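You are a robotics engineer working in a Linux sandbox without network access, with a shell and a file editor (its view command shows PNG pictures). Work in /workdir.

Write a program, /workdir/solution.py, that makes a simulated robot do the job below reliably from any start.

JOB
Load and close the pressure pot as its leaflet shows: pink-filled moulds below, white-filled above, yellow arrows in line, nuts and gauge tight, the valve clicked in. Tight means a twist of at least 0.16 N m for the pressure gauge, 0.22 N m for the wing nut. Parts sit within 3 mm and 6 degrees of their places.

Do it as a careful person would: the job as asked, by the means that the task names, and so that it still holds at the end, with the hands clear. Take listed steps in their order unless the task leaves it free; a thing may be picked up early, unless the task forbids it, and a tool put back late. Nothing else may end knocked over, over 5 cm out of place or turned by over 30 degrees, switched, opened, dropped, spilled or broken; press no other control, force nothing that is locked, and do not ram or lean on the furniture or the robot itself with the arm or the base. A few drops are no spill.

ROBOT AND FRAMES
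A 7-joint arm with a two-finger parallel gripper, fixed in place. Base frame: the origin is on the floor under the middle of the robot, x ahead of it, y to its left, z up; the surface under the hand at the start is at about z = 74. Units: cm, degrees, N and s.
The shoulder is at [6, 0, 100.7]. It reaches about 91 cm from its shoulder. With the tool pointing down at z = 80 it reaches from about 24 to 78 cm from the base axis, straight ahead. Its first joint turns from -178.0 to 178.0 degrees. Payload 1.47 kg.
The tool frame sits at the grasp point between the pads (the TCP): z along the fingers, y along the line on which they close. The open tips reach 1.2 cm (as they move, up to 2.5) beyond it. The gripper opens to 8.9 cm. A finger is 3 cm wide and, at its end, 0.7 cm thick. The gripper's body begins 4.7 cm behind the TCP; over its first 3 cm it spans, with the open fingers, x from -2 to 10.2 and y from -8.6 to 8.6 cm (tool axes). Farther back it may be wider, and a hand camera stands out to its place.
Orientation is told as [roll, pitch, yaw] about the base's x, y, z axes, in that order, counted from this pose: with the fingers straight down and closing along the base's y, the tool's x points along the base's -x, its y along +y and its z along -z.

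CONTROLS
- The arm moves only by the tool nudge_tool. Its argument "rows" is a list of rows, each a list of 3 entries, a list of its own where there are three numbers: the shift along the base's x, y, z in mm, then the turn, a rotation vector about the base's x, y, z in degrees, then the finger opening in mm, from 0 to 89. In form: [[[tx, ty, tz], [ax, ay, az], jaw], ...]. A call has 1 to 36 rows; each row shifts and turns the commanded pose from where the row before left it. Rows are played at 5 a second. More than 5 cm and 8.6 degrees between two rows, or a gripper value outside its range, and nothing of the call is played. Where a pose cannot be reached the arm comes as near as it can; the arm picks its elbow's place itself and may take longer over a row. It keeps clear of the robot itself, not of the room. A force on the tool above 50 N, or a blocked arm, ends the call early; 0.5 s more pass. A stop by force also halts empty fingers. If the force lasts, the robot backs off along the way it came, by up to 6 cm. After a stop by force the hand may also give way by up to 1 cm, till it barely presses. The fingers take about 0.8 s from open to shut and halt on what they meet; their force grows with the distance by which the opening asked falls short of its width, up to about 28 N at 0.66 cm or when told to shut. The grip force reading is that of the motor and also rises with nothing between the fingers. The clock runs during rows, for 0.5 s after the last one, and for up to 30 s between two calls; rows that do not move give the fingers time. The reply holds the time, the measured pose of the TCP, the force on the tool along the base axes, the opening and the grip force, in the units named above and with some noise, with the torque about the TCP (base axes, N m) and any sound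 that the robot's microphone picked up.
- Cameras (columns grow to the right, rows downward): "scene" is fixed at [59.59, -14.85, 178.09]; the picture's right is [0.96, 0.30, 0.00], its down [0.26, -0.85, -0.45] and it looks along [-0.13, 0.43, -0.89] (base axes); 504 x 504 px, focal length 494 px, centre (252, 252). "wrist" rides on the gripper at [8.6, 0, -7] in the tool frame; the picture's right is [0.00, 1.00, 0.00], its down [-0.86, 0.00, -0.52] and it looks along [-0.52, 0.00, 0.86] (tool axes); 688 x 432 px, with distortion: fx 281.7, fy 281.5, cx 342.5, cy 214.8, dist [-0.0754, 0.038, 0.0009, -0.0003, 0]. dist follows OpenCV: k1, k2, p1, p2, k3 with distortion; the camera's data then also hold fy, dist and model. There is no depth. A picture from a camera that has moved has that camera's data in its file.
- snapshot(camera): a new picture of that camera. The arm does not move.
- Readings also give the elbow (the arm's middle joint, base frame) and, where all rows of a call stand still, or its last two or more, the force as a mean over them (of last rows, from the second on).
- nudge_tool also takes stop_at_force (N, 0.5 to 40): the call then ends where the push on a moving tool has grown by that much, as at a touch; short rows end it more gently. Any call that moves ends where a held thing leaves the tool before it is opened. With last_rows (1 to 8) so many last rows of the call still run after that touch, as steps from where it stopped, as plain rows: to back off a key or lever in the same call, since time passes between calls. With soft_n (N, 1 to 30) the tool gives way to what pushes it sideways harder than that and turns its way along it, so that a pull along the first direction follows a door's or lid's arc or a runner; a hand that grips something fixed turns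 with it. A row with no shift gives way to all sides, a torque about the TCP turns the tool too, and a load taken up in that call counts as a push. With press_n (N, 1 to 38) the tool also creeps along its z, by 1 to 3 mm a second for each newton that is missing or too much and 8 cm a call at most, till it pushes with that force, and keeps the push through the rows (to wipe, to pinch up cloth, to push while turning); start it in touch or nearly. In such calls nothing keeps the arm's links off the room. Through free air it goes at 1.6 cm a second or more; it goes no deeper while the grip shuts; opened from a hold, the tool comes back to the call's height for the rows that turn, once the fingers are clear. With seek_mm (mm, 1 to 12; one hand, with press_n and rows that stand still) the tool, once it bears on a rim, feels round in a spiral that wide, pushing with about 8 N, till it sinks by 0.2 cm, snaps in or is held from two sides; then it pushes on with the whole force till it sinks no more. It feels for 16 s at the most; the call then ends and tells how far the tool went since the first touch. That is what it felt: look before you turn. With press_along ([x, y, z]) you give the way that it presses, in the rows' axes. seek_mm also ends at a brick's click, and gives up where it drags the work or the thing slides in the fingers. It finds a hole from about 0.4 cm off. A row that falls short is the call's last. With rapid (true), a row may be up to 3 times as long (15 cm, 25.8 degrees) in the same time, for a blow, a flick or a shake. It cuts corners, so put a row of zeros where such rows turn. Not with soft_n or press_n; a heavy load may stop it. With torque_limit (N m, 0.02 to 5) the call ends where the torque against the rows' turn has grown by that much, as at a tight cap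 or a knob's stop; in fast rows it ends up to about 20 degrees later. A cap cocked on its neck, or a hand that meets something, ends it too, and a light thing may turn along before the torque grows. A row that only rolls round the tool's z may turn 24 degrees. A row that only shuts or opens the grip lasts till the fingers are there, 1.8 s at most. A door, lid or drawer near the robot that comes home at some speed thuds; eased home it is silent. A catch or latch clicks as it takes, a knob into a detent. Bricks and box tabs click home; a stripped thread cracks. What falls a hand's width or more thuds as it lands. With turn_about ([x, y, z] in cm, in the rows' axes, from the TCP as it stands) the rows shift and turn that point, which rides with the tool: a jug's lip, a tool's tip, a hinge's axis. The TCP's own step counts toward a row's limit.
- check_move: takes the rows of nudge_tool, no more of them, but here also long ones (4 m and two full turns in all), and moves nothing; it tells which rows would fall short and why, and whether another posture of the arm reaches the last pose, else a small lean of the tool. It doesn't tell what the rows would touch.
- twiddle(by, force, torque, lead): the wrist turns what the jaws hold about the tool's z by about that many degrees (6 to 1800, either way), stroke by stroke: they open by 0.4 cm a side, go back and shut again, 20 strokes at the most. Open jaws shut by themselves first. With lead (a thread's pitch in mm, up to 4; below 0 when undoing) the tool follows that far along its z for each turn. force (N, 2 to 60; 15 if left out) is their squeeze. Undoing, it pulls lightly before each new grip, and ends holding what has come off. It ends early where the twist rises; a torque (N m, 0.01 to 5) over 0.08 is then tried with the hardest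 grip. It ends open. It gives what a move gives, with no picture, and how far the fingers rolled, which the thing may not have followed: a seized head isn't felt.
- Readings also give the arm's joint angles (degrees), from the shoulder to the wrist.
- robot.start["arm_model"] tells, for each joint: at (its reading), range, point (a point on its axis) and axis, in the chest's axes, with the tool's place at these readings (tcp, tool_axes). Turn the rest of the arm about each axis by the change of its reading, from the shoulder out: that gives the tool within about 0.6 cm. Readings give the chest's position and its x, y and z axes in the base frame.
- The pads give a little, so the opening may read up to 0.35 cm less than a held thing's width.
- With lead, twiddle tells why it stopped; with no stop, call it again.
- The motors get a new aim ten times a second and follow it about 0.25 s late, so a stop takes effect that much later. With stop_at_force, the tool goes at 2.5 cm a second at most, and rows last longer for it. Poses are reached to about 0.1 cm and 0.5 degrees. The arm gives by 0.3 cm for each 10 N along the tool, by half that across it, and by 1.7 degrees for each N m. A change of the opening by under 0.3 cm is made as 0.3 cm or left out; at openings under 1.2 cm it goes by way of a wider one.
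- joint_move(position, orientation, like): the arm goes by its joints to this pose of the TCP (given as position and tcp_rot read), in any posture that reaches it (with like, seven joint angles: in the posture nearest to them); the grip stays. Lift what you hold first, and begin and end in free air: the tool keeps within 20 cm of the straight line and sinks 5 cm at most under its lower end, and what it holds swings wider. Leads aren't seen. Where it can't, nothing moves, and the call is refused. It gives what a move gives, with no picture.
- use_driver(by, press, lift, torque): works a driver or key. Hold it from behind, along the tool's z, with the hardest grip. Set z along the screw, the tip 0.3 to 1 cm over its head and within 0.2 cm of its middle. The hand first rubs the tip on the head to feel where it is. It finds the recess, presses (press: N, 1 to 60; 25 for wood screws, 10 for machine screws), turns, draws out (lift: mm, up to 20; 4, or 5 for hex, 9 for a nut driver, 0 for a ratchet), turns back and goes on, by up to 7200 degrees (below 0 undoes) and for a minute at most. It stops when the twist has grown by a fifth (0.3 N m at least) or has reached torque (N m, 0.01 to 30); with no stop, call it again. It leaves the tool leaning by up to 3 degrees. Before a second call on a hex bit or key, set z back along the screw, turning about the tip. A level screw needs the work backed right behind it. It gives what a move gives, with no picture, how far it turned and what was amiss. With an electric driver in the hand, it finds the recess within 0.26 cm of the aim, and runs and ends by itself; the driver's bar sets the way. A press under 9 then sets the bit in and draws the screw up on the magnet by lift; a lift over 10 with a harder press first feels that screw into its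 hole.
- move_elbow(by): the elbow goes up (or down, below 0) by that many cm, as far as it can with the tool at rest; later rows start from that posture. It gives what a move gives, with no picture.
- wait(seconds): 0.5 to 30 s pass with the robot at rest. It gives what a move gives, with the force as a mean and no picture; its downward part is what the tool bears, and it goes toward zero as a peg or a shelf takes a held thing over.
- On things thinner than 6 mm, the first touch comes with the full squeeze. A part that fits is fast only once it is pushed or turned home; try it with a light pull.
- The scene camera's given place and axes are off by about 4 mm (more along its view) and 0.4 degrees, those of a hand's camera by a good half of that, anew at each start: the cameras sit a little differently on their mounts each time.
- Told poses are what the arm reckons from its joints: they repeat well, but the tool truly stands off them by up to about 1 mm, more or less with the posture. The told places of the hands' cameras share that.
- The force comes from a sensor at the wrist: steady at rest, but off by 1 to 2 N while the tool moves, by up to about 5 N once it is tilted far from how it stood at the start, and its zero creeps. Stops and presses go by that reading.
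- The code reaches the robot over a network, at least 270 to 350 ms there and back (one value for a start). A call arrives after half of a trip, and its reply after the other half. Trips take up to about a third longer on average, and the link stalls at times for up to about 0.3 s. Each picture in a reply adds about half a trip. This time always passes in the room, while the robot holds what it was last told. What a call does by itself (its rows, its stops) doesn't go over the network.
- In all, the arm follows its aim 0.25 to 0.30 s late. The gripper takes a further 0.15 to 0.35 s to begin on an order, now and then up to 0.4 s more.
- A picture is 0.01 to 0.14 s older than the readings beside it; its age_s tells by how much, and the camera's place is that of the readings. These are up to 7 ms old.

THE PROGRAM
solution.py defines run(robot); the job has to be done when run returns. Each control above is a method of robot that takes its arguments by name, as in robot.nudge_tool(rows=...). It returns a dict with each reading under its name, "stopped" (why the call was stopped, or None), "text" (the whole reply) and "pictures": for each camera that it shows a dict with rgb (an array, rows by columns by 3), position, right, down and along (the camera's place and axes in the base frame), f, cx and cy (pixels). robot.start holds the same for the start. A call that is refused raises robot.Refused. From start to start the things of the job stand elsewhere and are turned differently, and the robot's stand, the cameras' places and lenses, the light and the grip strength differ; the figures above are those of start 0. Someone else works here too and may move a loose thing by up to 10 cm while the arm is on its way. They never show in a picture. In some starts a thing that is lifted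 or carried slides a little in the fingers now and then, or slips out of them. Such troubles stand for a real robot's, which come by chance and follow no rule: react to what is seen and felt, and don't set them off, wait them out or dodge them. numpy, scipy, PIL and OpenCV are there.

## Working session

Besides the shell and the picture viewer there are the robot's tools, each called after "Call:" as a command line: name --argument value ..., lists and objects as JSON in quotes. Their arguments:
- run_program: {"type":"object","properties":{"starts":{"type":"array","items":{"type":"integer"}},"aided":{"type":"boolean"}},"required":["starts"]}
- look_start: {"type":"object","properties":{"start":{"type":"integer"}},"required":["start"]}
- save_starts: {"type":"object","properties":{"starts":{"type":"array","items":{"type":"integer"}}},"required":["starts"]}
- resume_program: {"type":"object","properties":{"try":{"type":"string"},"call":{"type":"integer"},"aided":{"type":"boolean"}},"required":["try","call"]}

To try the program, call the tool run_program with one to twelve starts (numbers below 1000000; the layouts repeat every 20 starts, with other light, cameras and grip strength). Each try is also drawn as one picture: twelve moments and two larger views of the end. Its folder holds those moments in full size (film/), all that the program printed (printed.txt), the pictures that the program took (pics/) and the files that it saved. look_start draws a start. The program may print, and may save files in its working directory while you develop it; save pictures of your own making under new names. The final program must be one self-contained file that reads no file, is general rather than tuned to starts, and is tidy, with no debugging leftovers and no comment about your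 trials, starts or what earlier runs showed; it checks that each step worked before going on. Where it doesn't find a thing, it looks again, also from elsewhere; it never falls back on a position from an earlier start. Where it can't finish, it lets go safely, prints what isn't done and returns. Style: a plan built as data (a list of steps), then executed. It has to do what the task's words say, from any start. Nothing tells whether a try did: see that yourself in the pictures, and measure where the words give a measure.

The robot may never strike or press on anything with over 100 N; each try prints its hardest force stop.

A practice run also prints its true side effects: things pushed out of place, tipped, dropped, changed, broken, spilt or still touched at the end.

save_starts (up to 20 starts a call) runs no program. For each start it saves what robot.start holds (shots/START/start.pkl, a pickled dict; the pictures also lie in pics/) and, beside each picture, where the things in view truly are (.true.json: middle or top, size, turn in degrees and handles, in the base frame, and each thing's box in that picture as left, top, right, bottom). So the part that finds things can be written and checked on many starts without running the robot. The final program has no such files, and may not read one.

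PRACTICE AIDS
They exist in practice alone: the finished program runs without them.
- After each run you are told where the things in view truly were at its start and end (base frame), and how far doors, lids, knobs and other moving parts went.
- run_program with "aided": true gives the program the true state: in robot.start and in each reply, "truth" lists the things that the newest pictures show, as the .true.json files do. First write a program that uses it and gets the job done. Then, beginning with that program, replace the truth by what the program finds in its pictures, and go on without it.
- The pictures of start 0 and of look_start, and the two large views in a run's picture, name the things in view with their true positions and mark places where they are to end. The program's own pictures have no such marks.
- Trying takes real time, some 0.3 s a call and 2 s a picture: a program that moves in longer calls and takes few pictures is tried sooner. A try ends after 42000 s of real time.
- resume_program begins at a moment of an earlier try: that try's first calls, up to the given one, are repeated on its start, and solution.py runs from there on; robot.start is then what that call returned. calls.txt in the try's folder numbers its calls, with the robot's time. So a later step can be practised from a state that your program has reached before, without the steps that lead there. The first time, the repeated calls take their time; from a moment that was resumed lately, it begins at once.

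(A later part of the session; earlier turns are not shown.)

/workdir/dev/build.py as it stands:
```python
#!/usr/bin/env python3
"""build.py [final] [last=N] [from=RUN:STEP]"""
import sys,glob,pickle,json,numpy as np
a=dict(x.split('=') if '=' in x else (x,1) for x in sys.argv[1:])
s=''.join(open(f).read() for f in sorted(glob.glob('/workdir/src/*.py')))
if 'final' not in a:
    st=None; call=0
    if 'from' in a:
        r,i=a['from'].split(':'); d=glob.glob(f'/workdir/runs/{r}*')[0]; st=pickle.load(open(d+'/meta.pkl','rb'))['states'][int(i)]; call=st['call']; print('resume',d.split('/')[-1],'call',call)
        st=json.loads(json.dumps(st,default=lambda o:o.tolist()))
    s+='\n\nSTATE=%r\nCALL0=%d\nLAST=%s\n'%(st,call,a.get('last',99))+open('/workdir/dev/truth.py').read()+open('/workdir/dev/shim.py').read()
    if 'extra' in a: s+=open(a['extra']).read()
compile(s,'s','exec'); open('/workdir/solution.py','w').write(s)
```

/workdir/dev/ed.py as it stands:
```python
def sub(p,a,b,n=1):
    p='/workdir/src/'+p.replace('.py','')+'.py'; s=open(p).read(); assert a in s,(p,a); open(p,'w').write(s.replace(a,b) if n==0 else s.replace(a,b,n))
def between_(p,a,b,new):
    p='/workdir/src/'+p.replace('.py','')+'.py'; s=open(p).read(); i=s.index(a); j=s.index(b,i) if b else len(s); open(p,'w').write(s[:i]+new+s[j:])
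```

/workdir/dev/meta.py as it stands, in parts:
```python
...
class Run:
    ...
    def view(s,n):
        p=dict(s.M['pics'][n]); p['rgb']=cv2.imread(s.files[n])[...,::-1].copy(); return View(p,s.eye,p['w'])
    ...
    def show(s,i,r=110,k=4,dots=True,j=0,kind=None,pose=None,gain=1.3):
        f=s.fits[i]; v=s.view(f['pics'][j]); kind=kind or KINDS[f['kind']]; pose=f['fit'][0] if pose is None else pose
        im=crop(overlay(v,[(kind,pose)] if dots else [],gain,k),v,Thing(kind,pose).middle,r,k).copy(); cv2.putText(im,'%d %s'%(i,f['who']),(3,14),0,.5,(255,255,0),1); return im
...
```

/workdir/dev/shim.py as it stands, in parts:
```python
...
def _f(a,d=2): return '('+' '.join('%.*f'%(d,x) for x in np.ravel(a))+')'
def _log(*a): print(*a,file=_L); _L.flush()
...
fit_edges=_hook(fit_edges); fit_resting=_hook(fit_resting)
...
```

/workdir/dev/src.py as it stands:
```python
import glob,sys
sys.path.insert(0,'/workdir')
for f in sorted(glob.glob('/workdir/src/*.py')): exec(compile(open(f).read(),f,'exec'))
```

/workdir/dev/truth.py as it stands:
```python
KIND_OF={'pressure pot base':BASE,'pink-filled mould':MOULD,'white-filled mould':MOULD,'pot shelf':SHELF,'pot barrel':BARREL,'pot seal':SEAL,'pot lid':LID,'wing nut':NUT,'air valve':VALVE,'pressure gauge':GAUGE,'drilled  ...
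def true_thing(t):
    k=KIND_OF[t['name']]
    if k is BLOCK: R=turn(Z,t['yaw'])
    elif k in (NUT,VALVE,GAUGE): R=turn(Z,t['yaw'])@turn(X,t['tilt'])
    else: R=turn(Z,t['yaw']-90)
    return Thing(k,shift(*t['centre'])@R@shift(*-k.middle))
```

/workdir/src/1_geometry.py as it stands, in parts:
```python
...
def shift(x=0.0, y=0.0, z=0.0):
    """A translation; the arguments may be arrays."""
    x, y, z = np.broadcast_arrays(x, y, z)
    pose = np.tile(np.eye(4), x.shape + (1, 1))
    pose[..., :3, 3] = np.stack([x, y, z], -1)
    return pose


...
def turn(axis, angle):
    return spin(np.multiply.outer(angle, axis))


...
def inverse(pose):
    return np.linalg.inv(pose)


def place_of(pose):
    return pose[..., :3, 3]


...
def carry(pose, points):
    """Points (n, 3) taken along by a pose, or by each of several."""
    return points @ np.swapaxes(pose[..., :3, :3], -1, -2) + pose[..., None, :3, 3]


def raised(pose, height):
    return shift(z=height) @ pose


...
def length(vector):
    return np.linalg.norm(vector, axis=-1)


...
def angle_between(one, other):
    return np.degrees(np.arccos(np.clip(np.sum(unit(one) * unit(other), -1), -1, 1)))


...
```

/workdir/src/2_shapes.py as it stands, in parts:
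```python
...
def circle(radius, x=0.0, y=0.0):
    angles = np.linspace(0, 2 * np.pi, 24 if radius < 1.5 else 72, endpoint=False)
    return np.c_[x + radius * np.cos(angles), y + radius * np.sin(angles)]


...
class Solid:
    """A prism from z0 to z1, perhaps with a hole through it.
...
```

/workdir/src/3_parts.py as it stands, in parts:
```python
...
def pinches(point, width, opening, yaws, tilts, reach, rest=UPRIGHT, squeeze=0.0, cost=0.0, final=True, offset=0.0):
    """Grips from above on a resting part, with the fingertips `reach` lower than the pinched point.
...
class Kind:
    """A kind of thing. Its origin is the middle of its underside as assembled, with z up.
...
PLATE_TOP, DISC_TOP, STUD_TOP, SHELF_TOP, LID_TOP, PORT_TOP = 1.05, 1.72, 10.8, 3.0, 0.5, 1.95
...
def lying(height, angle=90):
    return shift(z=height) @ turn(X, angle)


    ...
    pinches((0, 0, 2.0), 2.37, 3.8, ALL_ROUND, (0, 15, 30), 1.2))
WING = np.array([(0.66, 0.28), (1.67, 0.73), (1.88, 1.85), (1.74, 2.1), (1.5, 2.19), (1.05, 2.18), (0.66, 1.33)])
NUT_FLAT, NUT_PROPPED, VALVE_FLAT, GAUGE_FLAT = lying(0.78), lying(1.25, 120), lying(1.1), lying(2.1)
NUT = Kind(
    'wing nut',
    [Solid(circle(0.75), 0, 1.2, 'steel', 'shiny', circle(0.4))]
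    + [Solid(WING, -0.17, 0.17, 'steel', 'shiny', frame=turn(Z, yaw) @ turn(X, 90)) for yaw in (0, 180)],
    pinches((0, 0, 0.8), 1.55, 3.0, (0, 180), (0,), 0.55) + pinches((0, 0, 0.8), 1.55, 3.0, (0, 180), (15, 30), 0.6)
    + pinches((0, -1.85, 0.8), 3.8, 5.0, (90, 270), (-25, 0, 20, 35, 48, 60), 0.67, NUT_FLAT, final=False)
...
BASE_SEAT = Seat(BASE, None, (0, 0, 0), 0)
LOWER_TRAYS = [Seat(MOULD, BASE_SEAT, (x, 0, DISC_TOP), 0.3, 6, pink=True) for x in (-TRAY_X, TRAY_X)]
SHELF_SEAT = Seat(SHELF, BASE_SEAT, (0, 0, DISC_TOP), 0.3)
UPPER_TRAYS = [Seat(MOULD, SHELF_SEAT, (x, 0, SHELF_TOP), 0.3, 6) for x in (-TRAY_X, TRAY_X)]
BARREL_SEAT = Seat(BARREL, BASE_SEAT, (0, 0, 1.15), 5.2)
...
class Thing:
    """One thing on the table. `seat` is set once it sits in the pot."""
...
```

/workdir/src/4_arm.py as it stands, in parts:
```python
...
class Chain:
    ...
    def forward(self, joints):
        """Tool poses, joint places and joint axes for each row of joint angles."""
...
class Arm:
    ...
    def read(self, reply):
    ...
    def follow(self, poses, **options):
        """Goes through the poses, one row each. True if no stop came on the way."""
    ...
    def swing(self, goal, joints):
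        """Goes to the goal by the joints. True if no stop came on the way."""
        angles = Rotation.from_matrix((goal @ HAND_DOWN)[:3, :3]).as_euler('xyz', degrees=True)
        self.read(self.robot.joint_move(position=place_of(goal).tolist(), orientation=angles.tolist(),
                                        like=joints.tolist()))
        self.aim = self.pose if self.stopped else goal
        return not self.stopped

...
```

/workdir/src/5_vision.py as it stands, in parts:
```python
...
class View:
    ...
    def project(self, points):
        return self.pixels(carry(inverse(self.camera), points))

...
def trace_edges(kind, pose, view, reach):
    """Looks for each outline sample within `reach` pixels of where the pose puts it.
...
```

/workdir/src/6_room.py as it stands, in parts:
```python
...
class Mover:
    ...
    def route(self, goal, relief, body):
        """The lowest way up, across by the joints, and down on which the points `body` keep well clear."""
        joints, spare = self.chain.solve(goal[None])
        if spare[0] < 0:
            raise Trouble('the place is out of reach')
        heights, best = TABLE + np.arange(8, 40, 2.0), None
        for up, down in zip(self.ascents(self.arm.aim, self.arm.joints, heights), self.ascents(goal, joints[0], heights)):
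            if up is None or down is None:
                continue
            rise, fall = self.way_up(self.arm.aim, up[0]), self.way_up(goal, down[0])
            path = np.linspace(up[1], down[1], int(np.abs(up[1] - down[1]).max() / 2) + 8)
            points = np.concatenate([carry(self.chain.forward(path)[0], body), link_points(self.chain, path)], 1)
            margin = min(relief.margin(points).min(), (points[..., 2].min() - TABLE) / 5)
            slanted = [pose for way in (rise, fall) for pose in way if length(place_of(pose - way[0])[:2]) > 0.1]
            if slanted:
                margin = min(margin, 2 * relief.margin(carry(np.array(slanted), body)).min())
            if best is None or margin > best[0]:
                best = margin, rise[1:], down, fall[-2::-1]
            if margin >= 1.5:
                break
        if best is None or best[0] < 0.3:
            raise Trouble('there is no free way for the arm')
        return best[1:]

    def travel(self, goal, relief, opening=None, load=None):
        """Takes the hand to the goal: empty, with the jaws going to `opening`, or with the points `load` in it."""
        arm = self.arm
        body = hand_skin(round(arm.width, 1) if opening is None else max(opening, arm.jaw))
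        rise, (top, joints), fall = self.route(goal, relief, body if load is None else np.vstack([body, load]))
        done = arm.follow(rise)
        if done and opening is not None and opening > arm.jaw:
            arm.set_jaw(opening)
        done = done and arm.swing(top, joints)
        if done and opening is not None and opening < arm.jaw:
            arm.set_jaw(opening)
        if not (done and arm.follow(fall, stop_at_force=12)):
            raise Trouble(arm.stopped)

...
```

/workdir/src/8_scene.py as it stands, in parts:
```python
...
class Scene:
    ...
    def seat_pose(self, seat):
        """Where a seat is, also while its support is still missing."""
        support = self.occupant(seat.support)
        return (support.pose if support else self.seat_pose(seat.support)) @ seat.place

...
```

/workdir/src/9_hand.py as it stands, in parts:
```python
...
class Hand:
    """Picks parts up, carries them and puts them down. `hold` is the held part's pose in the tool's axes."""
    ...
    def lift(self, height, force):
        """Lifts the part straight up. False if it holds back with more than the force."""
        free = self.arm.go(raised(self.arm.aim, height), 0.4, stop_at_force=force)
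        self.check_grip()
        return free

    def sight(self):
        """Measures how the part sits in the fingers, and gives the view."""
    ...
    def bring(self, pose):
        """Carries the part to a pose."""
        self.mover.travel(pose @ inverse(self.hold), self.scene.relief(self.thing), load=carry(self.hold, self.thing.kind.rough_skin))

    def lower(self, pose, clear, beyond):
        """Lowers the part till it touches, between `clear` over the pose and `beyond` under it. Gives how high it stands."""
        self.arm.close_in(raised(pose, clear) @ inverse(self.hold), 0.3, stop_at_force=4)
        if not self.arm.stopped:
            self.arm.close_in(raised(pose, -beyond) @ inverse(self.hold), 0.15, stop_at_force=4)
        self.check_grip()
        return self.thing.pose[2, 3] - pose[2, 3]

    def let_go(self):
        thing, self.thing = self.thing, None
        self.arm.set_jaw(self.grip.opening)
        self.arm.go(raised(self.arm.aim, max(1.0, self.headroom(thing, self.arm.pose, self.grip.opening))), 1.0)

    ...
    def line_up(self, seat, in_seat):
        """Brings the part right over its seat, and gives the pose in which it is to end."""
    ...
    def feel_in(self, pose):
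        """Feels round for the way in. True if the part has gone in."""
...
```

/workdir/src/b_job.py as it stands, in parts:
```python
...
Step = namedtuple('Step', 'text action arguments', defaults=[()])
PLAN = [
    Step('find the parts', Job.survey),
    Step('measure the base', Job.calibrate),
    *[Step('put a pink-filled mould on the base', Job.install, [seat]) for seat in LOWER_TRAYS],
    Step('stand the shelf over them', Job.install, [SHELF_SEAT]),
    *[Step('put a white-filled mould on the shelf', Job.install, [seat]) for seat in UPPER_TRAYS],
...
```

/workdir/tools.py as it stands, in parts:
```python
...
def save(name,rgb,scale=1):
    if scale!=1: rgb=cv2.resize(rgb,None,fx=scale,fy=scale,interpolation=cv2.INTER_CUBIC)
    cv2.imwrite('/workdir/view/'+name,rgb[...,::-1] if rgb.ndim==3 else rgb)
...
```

```bash
cd /workdir; (echo "RUNS=['016','017','022']"; cat dev/slips.py) | dev/v 2>&1 | tail -30; dev/lg 022_start6 15 15 c | awk '/fit#137/{p=1} p' | head -28 | cut -c1-160; dev/v <<'E'
exec(open('/workdir/dev/meta.py').read())
r=Run('022_start6')
for n in (593,599,603,610,612,615,619,621): print(n,[(t['centre'],t['tilt'],t['yaw']) for t in r.M['pics'][n]['truth'] if t['name']=='wing nut'])
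ims=[r.show(i,200,4) for i in (138,140,141)]+[r.show(144,200,2,dots=False)]
T.save('a.png',np.hstack(ims))
E
```

```text
017_start7 2 mould c39 nudge [48. 32. 90.] -> ([47.9, 30.9, 74.8], 'tilt', 0, 'd1.2')
017_start7 8 barrel c182 nudge [39. 51. 90.] -> ([41.9, 57.0, 77.7], 'tilt', 0, 'd6.3')
017_start9 17 wing nut c672 nudge [ 9. 61. 78.] -> ([10.6, 61.6, 74.8], 'tilt', 90, 'd1.7')
022_start1 13 wing nut c434 nudge [42. 46. 91.] -> ([58.6, 52.6, 74.8], 'tilt', 90, 'd17.8')
022_start1 24 gauge c1268 nudge [ 69. -23.  90.] -> ([66.5, -21.7, 76.1], 'tilt', 92, 'd2.8')
022_start2 5 mould c118 nudge [38. 27. 87.] -> ([38.4, 26.6, 74.8], 'tilt', 0, 'd0.7')
022_start4 17 wing nut c585 joint [53. -4. 90.] -> ([59.0, -7.3, 75.1], 'tilt', 0, 'd6.5')
022_start5 4 shelf c95 joint [23. 44. 95.] -> ([26.1, 45.6, 80.0], 'tilt', 40, 'd3.2')
022_start6 4 shelf c106 nudge [16. 54. 91.] -> ([15.9, 53.5, 76.9], 'tilt', 0, 'd0.5')
022_start6 4 shelf c124 nudge [16. 53. 89.] -> ([15.7, 53.9, 76.9], 'tilt', 0, 'd0.6')
022_start6 15 wing nut c579 joint [53. 28. 90.] -> ([53.0, 26.9, 75.1], 'tilt', 0, 'd0.8')
022_start7 15 wing nut c479 nudge [67.  1. 89.] -> ([57.5, -0.1, 74.8], 'tilt', 90, 'd9.8')
022_start7 17 wing nut c734 nudge [75. -6. 84.] -> ([74.7, -4.4, 74.8], 'tilt', 90, 'd2.1')
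022_start7 17 wing nut c759 nudge [31. 50. 77.] -> ([29.8, 47.4, 75.1], 'tilt', 0, 'd2.4')
  fit#137 pick nut [593] s0.75 n170 d(-.04 .09 0) (0 0 .6) err(-.10 -.08 0 .10)
   c594 1235s nudge 1r (-.4 .9 -6.7) 0° j30  > (52.88 26.78 79.00) F(-.1 .2 -.1) Tz0.03 w3.04  
   c595 1237s nudge 8r (.2 .4 -22.5) 1° j30 {sf6} > (52.88 26.84 76.80) F(0 .2 0) Tz0.03 w3.04  
   c596 1239s nudge 1r (0 0 0) 0° j0  > (52.88 26.84 76.81) F(-.1 .2 .1) Tz0.02 w1.59  
   c597 1240s wait {'seconds': .5} > (52.88 26.84 76.81) F(0 0 .2) Tz0.02 w1.59  
   c598 1242s nudge 6r (0 0 20.0) 0° j0 {sf15} > (52.90 26.82 78.77) F(0 .1 -.3) Tz0.02 w1.59  
 > fit_in nut
  fit#138 sight nut [599] s0.59 n125 d(.03 -.03 0) (.3 .5 -.3) err(-.07 -.01 .05 -.10)
  fit#139 sight nut [599] s0.79 n119 d(.43 -.20 .38) (.7 1.1 -.6) err(.33 -.18 .44 -.37)
   c600 1245s nudge 7r (0 0 112.7) 0° j0  > (52.90 26.84 89.96) F(-.1 .4 -.5) Tz0.02 w1.59  
   c601 1247s joint  > (52.83 48.67 89.97) F(-.1 .5 -.4) Tz0.02 w1.59  
   c602 1249s nudge 1r (0 0 -13.5) 0° j0 {sf12} > (52.81 48.66 88.67) F(-.2 .1 -.3) Tz0.02 w1.59  
  fit#140 sight nut [603] s0.51 n124 d(.04 -.04 0) (-.3 1.2 -.3) err(-.04 -.17 .06 .04)
  fit#141 sight nut [603] s0.90 n171 d(.41 .14 .42) (-.7 2.8 -1.1) err(.33 .01 .48 -.75)
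  fit#142 track_pot lid [603] s0.91 n115 d(-.05 0 0) (0 0 -.1) err(.03 -.15 .14 .06)
   c604 1251s nudge 3r (-.3 .2 -6.2) 1° j0 {sf4} > (52.86 48.63 88.03) F(-.1 .1 -.4) Tz0.02 w1.59  
   c605 1253s nudge 8r (-.8 .5 -10.8) 0° j0 {sf4} > (52.72 48.74 87.53) F(-1.0 -.2 0) Tz0.02 w1.59 STOPF7
 = lower .13
   c606 1254s nudge 1r (0 0 0) 0° j30  > (52.82 48.73 87.56) F(-.1 .2 0) Tz0.02 w2.99  
   c607 1256s nudge 3r (0 0 28.7) 0° j30  > (52.80 48.70 90.43) F(-.1 .1 -.2) Tz0.03 w2.99  
   c608 1258s nudge 1r (0 0 0) 0° j89  > (52.81 48.70 90.44) F(-.2 .1 -.1) Tz0.03 w8.84  
   c609 1260s joint  > (53.81 48.44 95.08) F(0 .2 .2) Tz0.02 w8.84  
   c611 1264s joint  > (52.50 49.72 95.10) F(-.1 .3 -.1) Tz0.02 w8.84  
  fit#143 track_pot lid [610, 612] s0.90 n522 d(.03 -.01 0) (0 0 .1) err(.06 -.16 .14 .19)
  fit#144 inspect nut [610, 612] s0.20 n443 d(-.13 -.14 -.28) (4.5 -3.0 10.3) err(.96 -2.13 9.04 -21.73)
 = inspect s0.20 tilt5.1
!! TROUBLE the nut does not sit in its place
 > put_back
593 [([41.7, 59.8, 84.9], 0, 124.0), ([44.5, 40.6, 84.9], 0, 39.0), ([60.6, 3.7, 74.8], 90, -154.0), ([53.0, 26.9, 75.1], 0, -22.0)]
599 [([41.7, 59.8, 84.9], 0, 124.0), ([44.5, 40.6, 84.9], 0, 39.0), ([60.6, 3.7, 74.8], 90, -154.0), ([53.0, 26.8, 77.0], 0, -22.0)]
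603 [([41.7, 59.8, 84.9], 0, 124.0), ([44.5, 40.6, 84.9], 0, 39.0), ([60.6, 3.7, 74.8], 90, -154.0), ([52.9, 48.8, 86.9], 1, 30.0)]
610 [([41.7, 59.8, 84.9], 0, 124.0), ([44.5, 40.6, 84.9], 0, 39.0), ([60.6, 3.7, 74.8], 90, -154.0), ([51.7, 50.7, 76.5], 39, -118.0)]
612 [([41.7, 59.8, 84.9], 0, 124.0), ([44.5, 40.6, 84.9], 0, 39.0), ([60.6, 3.7, 74.8], 90, -154.0), ([51.7, 50.7, 76.5], 39, -118.0)]
615 [([41.7, 59.8, 84.9], 0, 124.0), ([44.5, 40.6, 84.9], 0, 39.0), ([60.6, 3.7, 74.8], 90, -154.0), ([51.7, 50.7, 76.5], 39, -118.0)]
619 [([41.7, 59.8, 84.9], 0, 124.0), ([44.5, 40.6, 84.9], 0, 39.0), ([60.6, 3.7, 74.8], 90, -154.0), ([51.7, 50.7, 76.5], 39, -118.0)]
621 [([41.7, 59.8, 84.9], 0, 124.0), ([44.5, 40.6, 84.9], 0, 39.0), ([60.6, 3.7, 74.8], 90, -154.0), ([51.7, 50.7, 76.5], 39, -118.0)]
```

View /workdir/view/a.png

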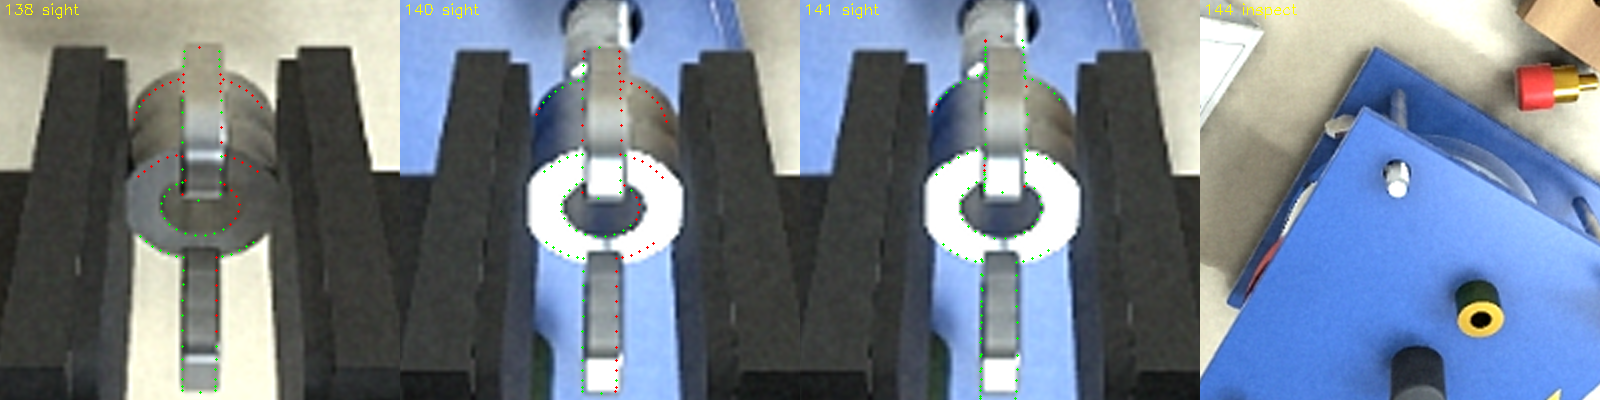

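```bash
cd /workdir && python3 - <<'E'
import glob,re,collections
S=collections.defaultdict(list)
for f in sorted(glob.glob('runs/022*/log.txt')):
    cur=None
    for l in open(f):
        if l.startswith(' > fit_in'): cur=[l.split('fit_in ')[1].strip(),'']; 
        elif cur and l.startswith(' = lower'): cur[1]+=l.split()[2].replace('0.','.')
        elif cur and l.startswith(' = feel_in'): cur[1]+='>'+l.split()[3].replace('0.','.')+l.split()[2][0]+' '
        elif cur and l.startswith(' = inspect'): cur[1]+=' ['+l.split()[2][2:]+' '+l.split()[3][4:]
        elif cur and l.startswith(' = confirm'): S[cur[0]].append(cur[1]+' '+l.split()[-1][:-1].replace('0.','.')+']'); cur=None
        elif cur and 'TROUBLE' in l:
            if cur[1]: S[cur[0]].append(cur[1]+' !!'+f.split('/')[1][9:]+']')
            cur=None
for k,v in S.items(): print(k,'; '.join(v)); print()
E
for s in 2 15; do dev/lg 022_start$s 17 17 | grep -B9 -A3 "does not sit" | grep -v "sight\|^ >" | cut -c1-140; done; dev/lg 022_start3 15 15 c | grep -B8 -m1 "did not get hold" | cut -c1-150;  dev/lg 022_start7 15 15 c | grep -B9 -m1 "did not get hold" | cut -c1-150
```

```text
mould .13 [.86 3.1 .07]; .14 [.77 3.7 -.00]; .13 [.92 4.1 -.02]; .15 [.88 4.5 -.00]; .13 [.88 1.1 -.01]; .08 [.77 1.0 -.03]; .06 [.88 0.8 -.03]; .09 [.93 1.0 .01]; .04 [.87 2.7 .02]; .03 [.90 4.2 .08]; .05 [.98 2.8 .03]; .08 [.90 3.3 -.01]; .09 [.70 3.5 .05]; .07 [.90 3.3 .05]; .10 [.85 3.5 .03]; .12 [.86 3.7 -.01]; .06 [.71 3.1 -.02]; .06 [.90 1.8 .03]; .04 [.88 2.8 -.01]; .06 [.86 3.2 -.03]; .06 [.80 3.4 -.01]; .03 [.89 4.3 -.02]; .06 [.92 3.0 -.00]; .06 [.90 2.9 -.04]; .44>.26F  [.85 1.8 .04]; .10 [.77 1.5 .07]; .11 [.95 1.5 .03]; .10 [.89 1.6 .04]; .08 [.82 1.8 -.00]; .06 [.94 2.7 .03]; -.02 [.74 2.9 .05]; .08>.03T  [.92 3.8 .07];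 -.00 [.93 2.2 .07]; -.05 [.87 2.7 .05]; .11 [.75 1.9 .05]; .38>.10T  [.77 3.2 .09]; .15 [.93 0.2 .04]; .12 [.92 0.1 .01]

shelf .14 [.78 0.3 .01]; .06 [.80 0.3 .03]; .07 [.80 0.1 .03]; .07 [.77 0.1 .06]; .13>.02T  [.78 0.3 .04]; .04 [.79 0.2 .02]; .11 [.81 0.3 .03]; .03 [.78 0.3 .05]; .11 [.71 0.2 .07]

barrel .06 [.75 0.6 -.00]; .08 [.69 0.1 .03]; -.01 [.73 0.3 -.00]; .11 [.62 0.3 .02]; .06 [.72 0.4 .02]; .01 [.75 0.2 -.02]; .10 [.75 0.4 .01]; -.03 [.63 0.5 .03]; .11 [.62 1.5 .05]

seal .48>.21T  [.96 0.5 -.09]; .53>.29F -.08>-.16T  [.85 0.9 -.10]; .07 [.00 0.3 -.05]; .49>.17T  [.96 0.4 -.09]; .08 [.92 0.7 -.12]; -.01 [.89 0.6 -.09]; .14 [.91 0.5 -.07]; .06 [.86 0.6 -.05]; .08 [.00 0.4 -.04]

lid .04 [.95 0.2 -.10]; .03 [.87 0.2 -.02]; -.01 [.93 0.1 -.00]; .01 [.91 0.0 -.01]; -.05 [.90 0.2 -.01]; -.01 [.94 0.2 -.05]; .03>-.09T  [.94 0.2 -.08]; -.04 [.96 0.2 -.03]; .02 [.93 0.2 -.03]

wing nut .04 [.82 1.8 .03]; .22>-.04T  [.82 2.5 -.07]; -.00 [.70 5.1 -.15]; .24>-.07T  [.78 3.3 .13]; -.04 [.92 2.1 -.14]; .19>-.07T  [.90 1.7 -.11]; -.02 [.88 0.4 -.10]; -.02 [.93 2.8 -.15]; .15 [.66 9.5 -.08]; .20>-.10T  [.79 5.1 .08]; .71>.21T  [.75 7.5 .21]; -.08 [.84 2.1 -.11]; -.04 [.87 0.9 -.07]; .20>-.06T  [.89 2.0 -.09]; -.04 [.82 4.7 .07]; -.02 [.66 14.6 !!15]; .09 [.88 1.1 -.05]; .13 [.89 2.0 -.13]; -.03 [.86 1.5 -.20]; -.04 [.92 0.6 -.11]; -.06 [.57 4.0 !!2]; -.44 [.70 13.6 !!2]; -.05 [.60 6.9 -.46]; -.02 [.80 2.4 -.11]; -.05 [.88 2.7 -.07]; -.05 [.86 1.1 -.12]; -.06 [.95 1.9 -.12]; -.03 [.88 0.2 -.05]; .33>-.08T  [.81 2.6 -.03]; -.02 [.84 1.4 -.00]; .18>-.10T  [.82 1.4 -.01]; .08 [.88 1.3 -.02]; .19>-.19T  [.81 1.5 .14]; .13 [.20 5.1 !!6]; .00 [.85 5.1 .08]; .03 [.85 0.2 -.05]; .00 [.86 5.5 .22]; -.02 [.79 8.7 -.07]

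valve .40>-.06T  [.75 8.4 -.02]; .46>.02T  [.78 1.6 -.10]; .21>-.42T  [.79 1.0 -.42]; .45>-.41T  [.98 2.0 -.38]

gauge .00>-.02F  [.79 0.7 -.02]; .77>.56F  [.90 0.2 .02]; .06 [.83 0.6 .01]

  fit#143 track_pot lid [675] s0.87 n174 d(-.07 -.12 0) (0 0 .2) err(.05 -.06 .03 -.76)
 = lower -.06
  fit#144 track_pot lid [682, 684] s0.94 n329 d(.03 -.02 0) (0 0 0) err(.08 -.08 .03 -.76)
  fit#145 inspect nut [682, 684] s0.57 n444 d(-.26 -.12 -.21) (-.3 4.2 4.8) err(-.26 -.05 -.18 -9.87)
 = inspect s0.57 tilt4.0
!! TROUBLE the nut does not sit in its place
  fit#146 track_pot lid [687, 689] s0.97 n500 d(-.03 .07 0) (0 0 -.1) err(.05 -.01 .03 -.83)
--
  fit#177 track_pot lid [706] s0.79 n105 d(0 -.03 0) (0 0 0) err(.05 -.04 .03 -.79)
 = lower -.44
  fit#178 track_pot lid [713, 715] s0.95 n321 d(.01 -.05 0) (0 0 0) err(.06 -.09 .03 -.79)
  fit#179 inspect nut [713, 715] s0.70 n403 d(.12 0 .19) (-6.2 12.1 1.7) err(-.23 .03 -.46 -.70)
 = inspect s0.70 tilt13.6
!! TROUBLE the nut does not sit in its place
  fit#180 track_pot lid [718, 720] s1.00 n491 d(0 .07 0) (0 0 0) err(.06 -.02 .03 -.82)
  fit#125 track_pot lid [664] s0.85 n148 d(.04 .23 0) (0 0 .1) err(0 .13 .04 .24)
  fit#128 track_pot lid [666] s0.86 n139 d(.03 -.02 0) (0 0 0) err(.03 .11 .04 .24)
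 = lower -.02
  fit#129 track_pot lid [673, 675] s0.95 n335 d(0 -.02 0) (0 0 -.1) err(.02 .09 .04 .16)
  fit#130 inspect nut [673, 675] s0.66 n445 d(-.03 -.06 -.05) (-2.4 14.2 13.2) err(.06 -.10 .02 -11.50)
 = inspect s0.66 tilt14.6
!! TROUBLE the nut does not sit in its place
  fit#131 track_pot lid [678, 680] s0.98 n509 d(0 -.09 0) (0 0 -.1) err(.02 0 .04 .04)
   c604 1228s nudge 1r (0 0 0) 0° j50  > (18.68 49.19 84.00) F(2.0 -.9 .8) Tz0.30 w4.95  
   c605 1231s nudge 4r (0 0 -50.1) 0° j50 {sf12} > (18.70 49.20 78.99) F(1.8 -1.0 1.2) Tz0.28 w4.95  
  fit#116 pick nut [606] s0.67 n222 d(-.03 -.04 0) (.1 0 1.9) err(-.16 -.04 -.02 1.33)
   c607 1232s nudge 1r (.3 -.6 -7.0) 2° j50  > (18.74 49.10 78.32) F(2.0 -1.3 1.2) Tz0.30 w4.95  
   c608 1236s nudge 14r (-.1 .4 -20.7) 0° j50 {sf3} > (18.70 49.13 76.44) F(2.1 -1.1 1.7) Tz0.31 w4.95 STOPF14
   c609 1237s nudge 1r (0 0 1.0) 0° j50  > (18.69 49.12 76.54) F(1.9 -1.1 1.0) Tz0.29 w4.95  
   c610 1240s nudge 1r (0 0 0) 0° j0  > (18.78 49.10 76.50) F(1.7 -1.2 1.2) Tz0.27 w0.00  
   c611 1241s wait {'seconds': .5} > (18.79 49.10 76.51) F(1.9 -1.3 1.1) Tz0.30 w0.00  
!! TROUBLE the fingers did not get hold of the nut
   c506 1040s joint  > (56.14 1.43 90.03) F(-.5 -.1 .3) Tz0.02 w8.87  
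   c507 1041s nudge 1r (0 0 0) 0° j50  > (56.14 1.40 90.04) F(-.4 -.1 .3) Tz0.01 w4.99  
   c508 1047s nudge 7r (0 0 -110.1) 0° j50 {sf12} > (56.21 1.40 78.97) F(-.4 0 .4) Tz0.02 w4.99  
  fit#114 pick nut [509] s0.78 n222 d(-.04 -.02 0) (0 0 -.4) err(-.08 .05 -.02 -.42)
   c510 1048s nudge 1r (-.6 -.7 -6.8) 1° j50  > (56.14 1.30 78.36) F(-.3 0 .2) Tz0.00 w4.99  
   c511 1052s nudge 15r (.1 .3 -21.1) 0° j50 {sf3} > (56.08 1.31 76.45) F(-.6 .1 .8) Tz0.02 w4.99 STOPF15
   c512 1053s nudge 1r (0 0 1.0) 0° j50  > (56.08 1.33 76.55) F(-.4 -.2 .4) Tz0.02 w4.99  
   c513 1056s nudge 1r (0 0 0) 0° j0  > (56.06 1.33 76.54) F(-.3 0 .6) Tz0.03 w1.08  
   c514 1057s wait {'seconds': .5} > (56.06 1.33 76.54) F(-.4 -.1 .6) Tz0.03 w1.08  
!! TROUBLE the fingers did not get hold of the nut
```

```bash
cd /workdir && cat > dev/nutfit.py <<'E'
exec(open('/workdir/dev/meta.py').read())
import src
cases=[]
for s in (0,2,3,4,6,7,13,15):
    r=Run(f'022_start{s}')
    if s==0: print([t for t in r.M['pics'][sorted(r.M['pics'])[0]]['truth'] if t['name']=='wing nut'][:1],[t for n in r.M['pics'] for t in r.M['pics'][n]['truth'] if t['name']=='wing nut'][0])
    print(s,'mould tilts',[[t['tilt'] for t in r.M['pics'][f['pics'][0]]['truth'] if 'mould' in t['name'] and t['centre'][2]>76] for f in r.fits if f['who']=='inspect' and f['kind']=='mould'],'nut tilts',[(min(((length(np.array(t['centre'])-Thing(NUT,f['fit'][0]).middle),t['tilt']) for t in r.M['pics'][f['pics'][0]]['truth'] if t['name']=='wing nut'))[1],round(angle_between(f['fit'][0][:3,2],Z))) for f in r.fits if f['who']=='inspect' and f['kind']=='wing nut'])
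    for who in('pick','sight','inspect'):
        F=[f for f in r.fits if f['who']==who and f['kind']=='wing nut' and f['fit'][1]>.6 and (who!='sight' or f['args'][0][0]<.1)]
        for f in F[::max(1,len(F)//2)][:2]: cases.append((who,[r.view(n) for n in f['pics']],f['fit'][0]))
def make(p):
    W=np.array([(p[0]-.09,p[4]),(p[5],p[6]),(p[7],p[8]),(p[9],p[10]),(1.5,p[11]),(p[12],p[11]-.01),(p[0]-.09,p[13])])
    return Kind('wing nut',[Solid(circle(p[0]),0,p[1],'steel','shiny',circle(p[2]))]+[Solid(W,-p[3],p[3],'steel','shiny',frame=turn(Z,y)@turn(X,90)) for y in(0,180)])
def score(p,show=False):
    k=make(p); S=[]
    for who,views,pose in cases:
        f=fit_edges(k,pose,views,(.08,.08,.03 if who=='pick' else .08,2,2,3),None,(3,2,2)); m=[]
        for v in views:
            P,fo,n,w=trace_edges(k,f.pose,v,2); m.append(w*np.exp(-.5*(((v.project(carry(f.pose,P))-fo)*n).sum(1)/.7)**2))
        S.append(np.concatenate(m).mean())
    if show: print({w:round(np.mean([s for s,c in zip(S,cases) if c[0]==w]),3) for w in('pick','sight','inspect')})
    return np.mean(S)
p=np.array([.75,1.2,.4,.17,.28,1.67,.73,1.88,1.85,1.74,2.1,2.19,1.05,1.33]); best=score(p,True); print(len(cases),best)
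for step in(.05,.025):
  for i in range(len(p)):
    for d in(step,-step):
        ok=False
        while True:
            q=p.copy(); q[i]+=d*(.5 if i==3 else 1); s=score(q)
            if s<=best+1e-4: break
            p,best,ok=q,s,True
        if ok: break
  print(p.round(3).tolist(),best)
score(p,True)
E
cat dev/nutfit.py | timeout 560 dev/v
```

```text
[{'name': 'wing nut', 'centre': [63.9, -2.7, 74.8], 'size': [3.8, 1.6, 2.2], 'yaw': 30.0, 'tilt': 90, 'foot_top_z': [74.0, 75.6]}] {'name': 'wing nut', 'centre': [63.9, -2.7, 74.8], 'size': [3.8, 1.6, 2.2], 'yaw': 30.0, 'tilt': 90, 'foot_top_z': [74.0, 75.6]}
0 mould tilts [[0], [0, 0], [0, 0, 0], [0, 0, 0, 0]] nut tilts [(0, 2), (0, 2), (0, 5), (0, 3)]
2 mould tilts [[0], [0, 0], [0, 0, 0], [0, 0, 0, 0]] nut tilts [(0, 2), (0, 1), (0, 1), (0, 4), (14, 14), (0, 7)]
3 mould tilts [[0], [0, 0], [0, 0, 0], [0, 0, 0, 0]] nut tilts [(0, 2), (0, 3), (0, 1), (0, 2)]
4 mould tilts [[0], [0, 0], [0, 0, 0], [0, 0, 0, 0]] nut tilts [(0, 0), (0, 3), (0, 1), (0, 1)]
6 mould tilts [[0], [0, 0], [0, 0, 0], [0, 0, 0, 0]] nut tilts [(0, 1), (0, 1), (39, 5)]
7 mould tilts [[0], [0, 0], [0, 0, 0], [0, 0, 0, 0]] nut tilts [(0, 5), (0, 0), (0, 6), (0, 9)]
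13 mould tilts [[0], [0, 0], [0, 0, 0], [0, 0, 0, 0]] nut tilts [(0, 10), (0, 5), (0, 7), (0, 2)]
15 mould tilts [[0], [0, 0], [0, 0, 0], [0, 0, 0, 0]] nut tilts [(0, 1), (0, 2), (0, 5), (0, 15), (0, 1)]
{'pick': np.float64(0.575), 'sight': np.float64(0.606), 'inspect': np.float64(0.64)}
47 0.6069745857450164
[0.8, 1.2, 0.4, 0.195, 0.23, 1.72, 0.78, 1.88, 1.85, 1.74, 2.1, 2.19, 1.0, 1.33] 0.6995363935424982
[0.8, 1.2, 0.425, 0.195, 0.23, 1.72, 0.78, 1.88, 1.875, 1.74, 2.1, 2.165, 1.0, 1.33] 0.7075741767891334
{'pick': np.float64(0.639), 'sight': np.float64(0.749), 'inspect': np.float64(0.737)}
```

```bash
cd /workdir && python3 - <<'E'
exec(open('dev/ed.py').read())
sub('3_parts',"WING = np.array([(0.66, 0.28), (1.67, 0.73), (1.88, 1.85), (1.74, 2.1), (1.5, 2.19), (1.05, 2.18), (0.66, 1.33)])","WING = np.array([(0.71, 0.23), (1.72, 0.78), (1.88, 1.87), (1.74, 2.1), (1.5, 2.18), (1.0, 2.17), (0.71, 1.33)])")
sub('3_parts',"lying(0.78), lying(1.25, 120)","lying(0.8), lying(1.25, 120)")
sub('3_parts',"Solid(circle(0.75), 0, 1.2, 'steel', 'shiny', circle(0.4))","Solid(circle(0.8), 0, 1.2, 'steel', 'shiny', circle(0.42))")
sub('3_parts',"Solid(WING, -0.17, 0.17,","Solid(WING, -0.195, 0.195,")
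sub('3_parts',"pinches((0, 0, 0.8), 1.55, 3.0, (0, 180), (0,), 0.55) + pinches((0, 0, 0.8), 1.55, 3.0,","pinches((0, 0, 0.8), 1.6, 3.0, (0, 180), (0,), 0.55) + pinches((0, 0, 0.8), 1.6, 3.0,")
sub('3_parts',"DISC_TOP), 0.3, 6, pink=True)","DISC_TOP), 0.3, 8, pink=True)")
sub('3_parts',"(x, 0, SHELF_TOP), 0.3, 6)","(x, 0, SHELF_TOP), 0.3, 8)")
sub('6_room',"best = margin, rise[1:], down, fall[-2::-1]","best = margin, rise[1:], path, fall[-2::-1]")
sub('6_room',"rise, (top, joints), fall = self.route","rise, path, fall = self.route")
sub('6_room',"done = done and arm.swing(top, joints)","done = done and self.cross(path)")
sub('6_room','''    def travel(self''','''    def cross(self, path):
        """Follows a straight line in the joints, in pieces on which the tool stays near its chord. True if no stop came."""
        poses = self.chain.forward(path)[0]
        places, half = place_of(poses), len(path) // 2
        bulge = length(places - np.linspace(places[0], places[-1], len(path))).max()
        if bulge < 16 and places[:, 2].min() > places[[0, -1], 2].min() - 3:
            try:
                return self.arm.swing(poses[-1], path[-1])
            except self.arm.robot.Refused:
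                if half < 6:
                    raise
        return self.cross(path[:half + 1]) and self.cross(path[half:])

    def travel(self''')
E
cat > dev/x_catch.py <<'E'

def _fit_in(self,pose,seat):
    arm=self.arm; in_seat=inverse(self.scene.seat_pose(seat))@pose
    self.sight(); self.bring(raised(pose,seat.depth+.9)); pose=self.line_up(seat,in_seat)
    h=lambda: (arm.pose@self.hold)[2,3]-pose[2,3]
    def pull(tag):
        h0=h(); free=self.lift(.8,4); _log('X',tag,'h %.2f'%h0,'FREE' if free else 'CAUGHT','then %.2f'%h(),_f(arm.force,1)); return not free
    def down():
        x=self.lower(pose,.5,.45)
        if x>.1: self.feel_in(pose)
        return x
    def twist(deg,**k):
        c=shift(*place_of(pose)); a=arm.aim
        arm.follow(c@turn(-Z,np.linspace(0,deg,int(abs(deg)/6.5)+2)[1:])@inverse(c)@a,**k)
    x=down()
    if not pull('lower %.2f'%x):
        down(); arm.follow([arm.aim]*8,press_n=6,press_along=[0,0,-1])
        if not pull('press6'):
            for deg in (15,30,60,90):
                down(); twist(deg,press_n=4,press_along=[0,0,-1]); pose=pose@turn(-Z,deg)
                if pull('turn%d'%deg): break
            else: down()
    self.let_go()
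Hand.fit_in=_fit_in
for _i in (12,14,16,18,19,20,21,22,23): PLAN[_i]=Step('skip',lambda job:None)
E
python3 dev/build.py from=022_start13:11 extra=dev/x_catch.py last=24
```

```text
resume 022_start13 call 262
```

```bash
cd /workdir; grep -n "^STATE\|^CALL0\|^LAST" solution.py | cut -c1-60; tail -5 solution.py; ls runs | tail -3
```

```text
1840:STATE={'step': 11, 'call': 262, 'things': [['base', [[-
1841:CALL0=262
1842:LAST=24
                if pull('turn%d'%deg): break
            else: down()
    self.let_go()
Hand.fit_in=_fit_in
for _i in (12,14,16,18,19,20,21,22,23): PLAN[_i]=Step('skip',lambda job:None)
022_start5
022_start6
022_start7
```

Call:
resume_program --try "022_start13" --call 262 --aided true

```text
start 13: the program ran to its end; ended at 1270 s after 341 calls; force stops 0; side effects: none; picture: runs/023_start13/film.png
truly, at the start (base frame, cm): pressure pot base middle [52.3, 46.8, 79.4], turned -49.0 degrees; pot shelf middle [20.9, 44.9, 76.9], turned -44.0 degrees; pink-filled mould middle [29.4, 31.2, 74.8], turned -46.0 degrees; pink-filled mould middle [74.8, 35.0, 74.8], turned -65.0 degrees; white-filled mould middle [42.8, 31.2, 74.8], turned 39.0 degrees; white-filled mould middle [36.6, 37.6, 74.8], turned -32.0 degrees; pot barrel middle [36.3, 59.2, 77.7], turned 46.0 degrees; pot seal middle [21.8, 72.4, 74.5], turned 132.0 degrees; pot lid middle [53.6, 15.1, 75.4], turned -45.0 degrees; pressure gauge middle [57.5, 26.8, 76.1], turned 130.0 degrees; air valve middle [73.5, 25.1, 75.1], turned -107.0 degrees; wing nut middle [66.3, -2.2, 74.8], turned -25.0 degrees; wing nut middle [64.1, 38.0, 74.8], turned -150.0 degrees; wing nut middle [77.0, 17.0, 74.8], turned -174.0 degrees; wing nut middle [69.0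, 16.4, 74.8], turned 148.0 degrees
truly, at the end (base frame, cm): pressure pot base middle [52.3, 46.8, 79.4], turned -49.0 degrees; pot shelf middle [52.8, 47.2, 78.7], turned 131.0 degrees; pink-filled mould middle [50.2, 45.0, 76.6], turned 131.0 degrees; pot barrel middle [52.8, 47.1, 78.9], turned 115.0 degrees; pot seal middle [52.8, 47.2, 82.5], turned 96.0 degrees; pot lid middle [52.7, 47.3, 84.5], turned -49.0 degrees; pressure gauge middle [49.7, 50.7, 86.4], turned -3.0 degrees; air valve middle [73.5, 25.1, 75.1], turned -107.0 degrees; wing nut middle [43.3, 49.3, 85.5], turned 146.0 degrees; wing nut middle [53.5, 37.5, 85.5], turned 113.0 degrees; wing nut middle [62.2, 45.1, 85.5], turned -138.0 degrees; wing nut middle [52.0, 56.9, 85.5], turned -126.0 degrees; pressure pot leaflet middle [75.0, 58.1, 87.3], turned -50.0 degrees; drilled block middle [62.7, 28.9, 74.9], turned -52.0 degrees
Stopped: dev stop. Not done: screw the gauge tight; take the hand away []
```

```bash
cd /workdir; dev/lg 023 11 24 c | awk '/fit_in/{p=1} /= confirm/{print; p=0} p' | grep -v "fit#\|joint\|j89\|sf12" | cut -c1-165
```

```text
 = confirm off(-.05 -.14 -.09)
 = confirm off(-.05 -.12 -.18)
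 = confirm off(-.05 -.08 -.16)
 = confirm off(-.04 -.12 -.13)
 = confirm off(.04 -.01 -.03)
```

```bash
cd /workdir && dev/lg 023 11 24 c | awk '/= lower/&&!p{p=1} /= confirm|= locate/{if(p)print; p=0} p' | grep "^X\|= lower\|feel_in \|press_n\|sf4\|confirm" | cut -c1-150 | head -70
```

```text
 = lower .03
 = lower .15
 = lower .17
   c330 682s nudge 5r (0 0 0) 0° j0 {'press_n': 8, 'seek_mm': 3} > (53.46 37.51 87.14) F(-.3 -.8 0) Tz-.01 w1.60 stopped in row 5: it sank and bears a
 = feel_in True -.11
   c331 684s nudge 2r (0 0 8.0) 0° j0 {sf4} > (53.45 37.51 87.14) F(.2 -.2 -1.2) Tz0.00 w1.60 STOPF2
X lower .17 h -.11 CAUGHT then -.11 (.2 -.2 -1.2)
 = confirm off(-.05 -.14 -.09)
 = lower .01
 = lower .16
 = lower .17
   c407 853s nudge 5r (0 0 0) 0° j0 {'press_n': 8, 'seek_mm': 3} > (52.28 57.21 87.25) F(.8 .2 .6) Tz0.02 w1.60 stopped in row 5: it sank and bears ag
 = feel_in True -.09
   c408 854s nudge 2r (0 0 8.0) 0° j0 {sf4} > (52.27 57.21 87.25) F(.5 -.3 -.4) Tz0.02 w1.60 STOPF2
X lower .17 h -.09 CAUGHT then -.09 (.5 -.3 -.4)
 = confirm off(-.05 -.12 -.18)
 = lower -.02
 = lower -.00
 = lower .16
 = lower -.06
   c507 1068s nudge 2r (0 0 8.0) 0° j0 {sf4} > (62.65 45.47 87.44) F(.3 .1 -.6) Tz-.01 w1.60 STOPF2
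X lower -.06 h -.06 CAUGHT then .02 (.3 .1 -.6)
 = confirm off(-.05 -.08 -.16)
 = lower .11
 = lower .06
   c559 1182s nudge 2r (0 0 8.0) 0° j0 {sf4} > (43.35 49.27 88.11) F(.2 .4 -.7) Tz-.01 w1.60  
X lower .06 h .06 FREE then .93 (.2 .4 -.7)
   c560 1184s nudge 2r (.1 0 -4.3) 0° j0 {sf4} > (43.36 49.28 87.65) F(.5 .1 -.6) Tz-.01 w1.60  
   c561 1186s nudge 7r (0 -.1 -9.2) 0° j0 {sf4} > (43.30 49.23 87.09) F(.4 .4 -.2) Tz-.01 w1.60 STOPF6
 = lower -.09
   c562 1188s nudge 8r (0 0 0) 0° j0 {'press_n': 6} > (43.31 49.23 87.09) F(-3.2 -2.9 4.9) Tz-.03 w1.60  
   c563 1190s nudge 2r (0 0 8.0) 0° j0 {sf4} > (43.33 49.24 87.18) F(.1 .2 -.6) Tz-.01 w1.60 STOPF2
X press6 h -.09 CAUGHT then 0 (.1 .2 -.6)
 = confirm off(-.04 -.12 -.13)
 = lower .03
   c592 1251s nudge 2r (0 0 8.0) 0° j0 {sf4} > (50.90 49.35 87.61) F(0 .4 -2.2) Tz0.04 w4.12 STOPF2
X lower .03 h .03 CAUGHT then .05 (0 .4 -2.2)
 = confirm off(.04 -.01 -.03)
```

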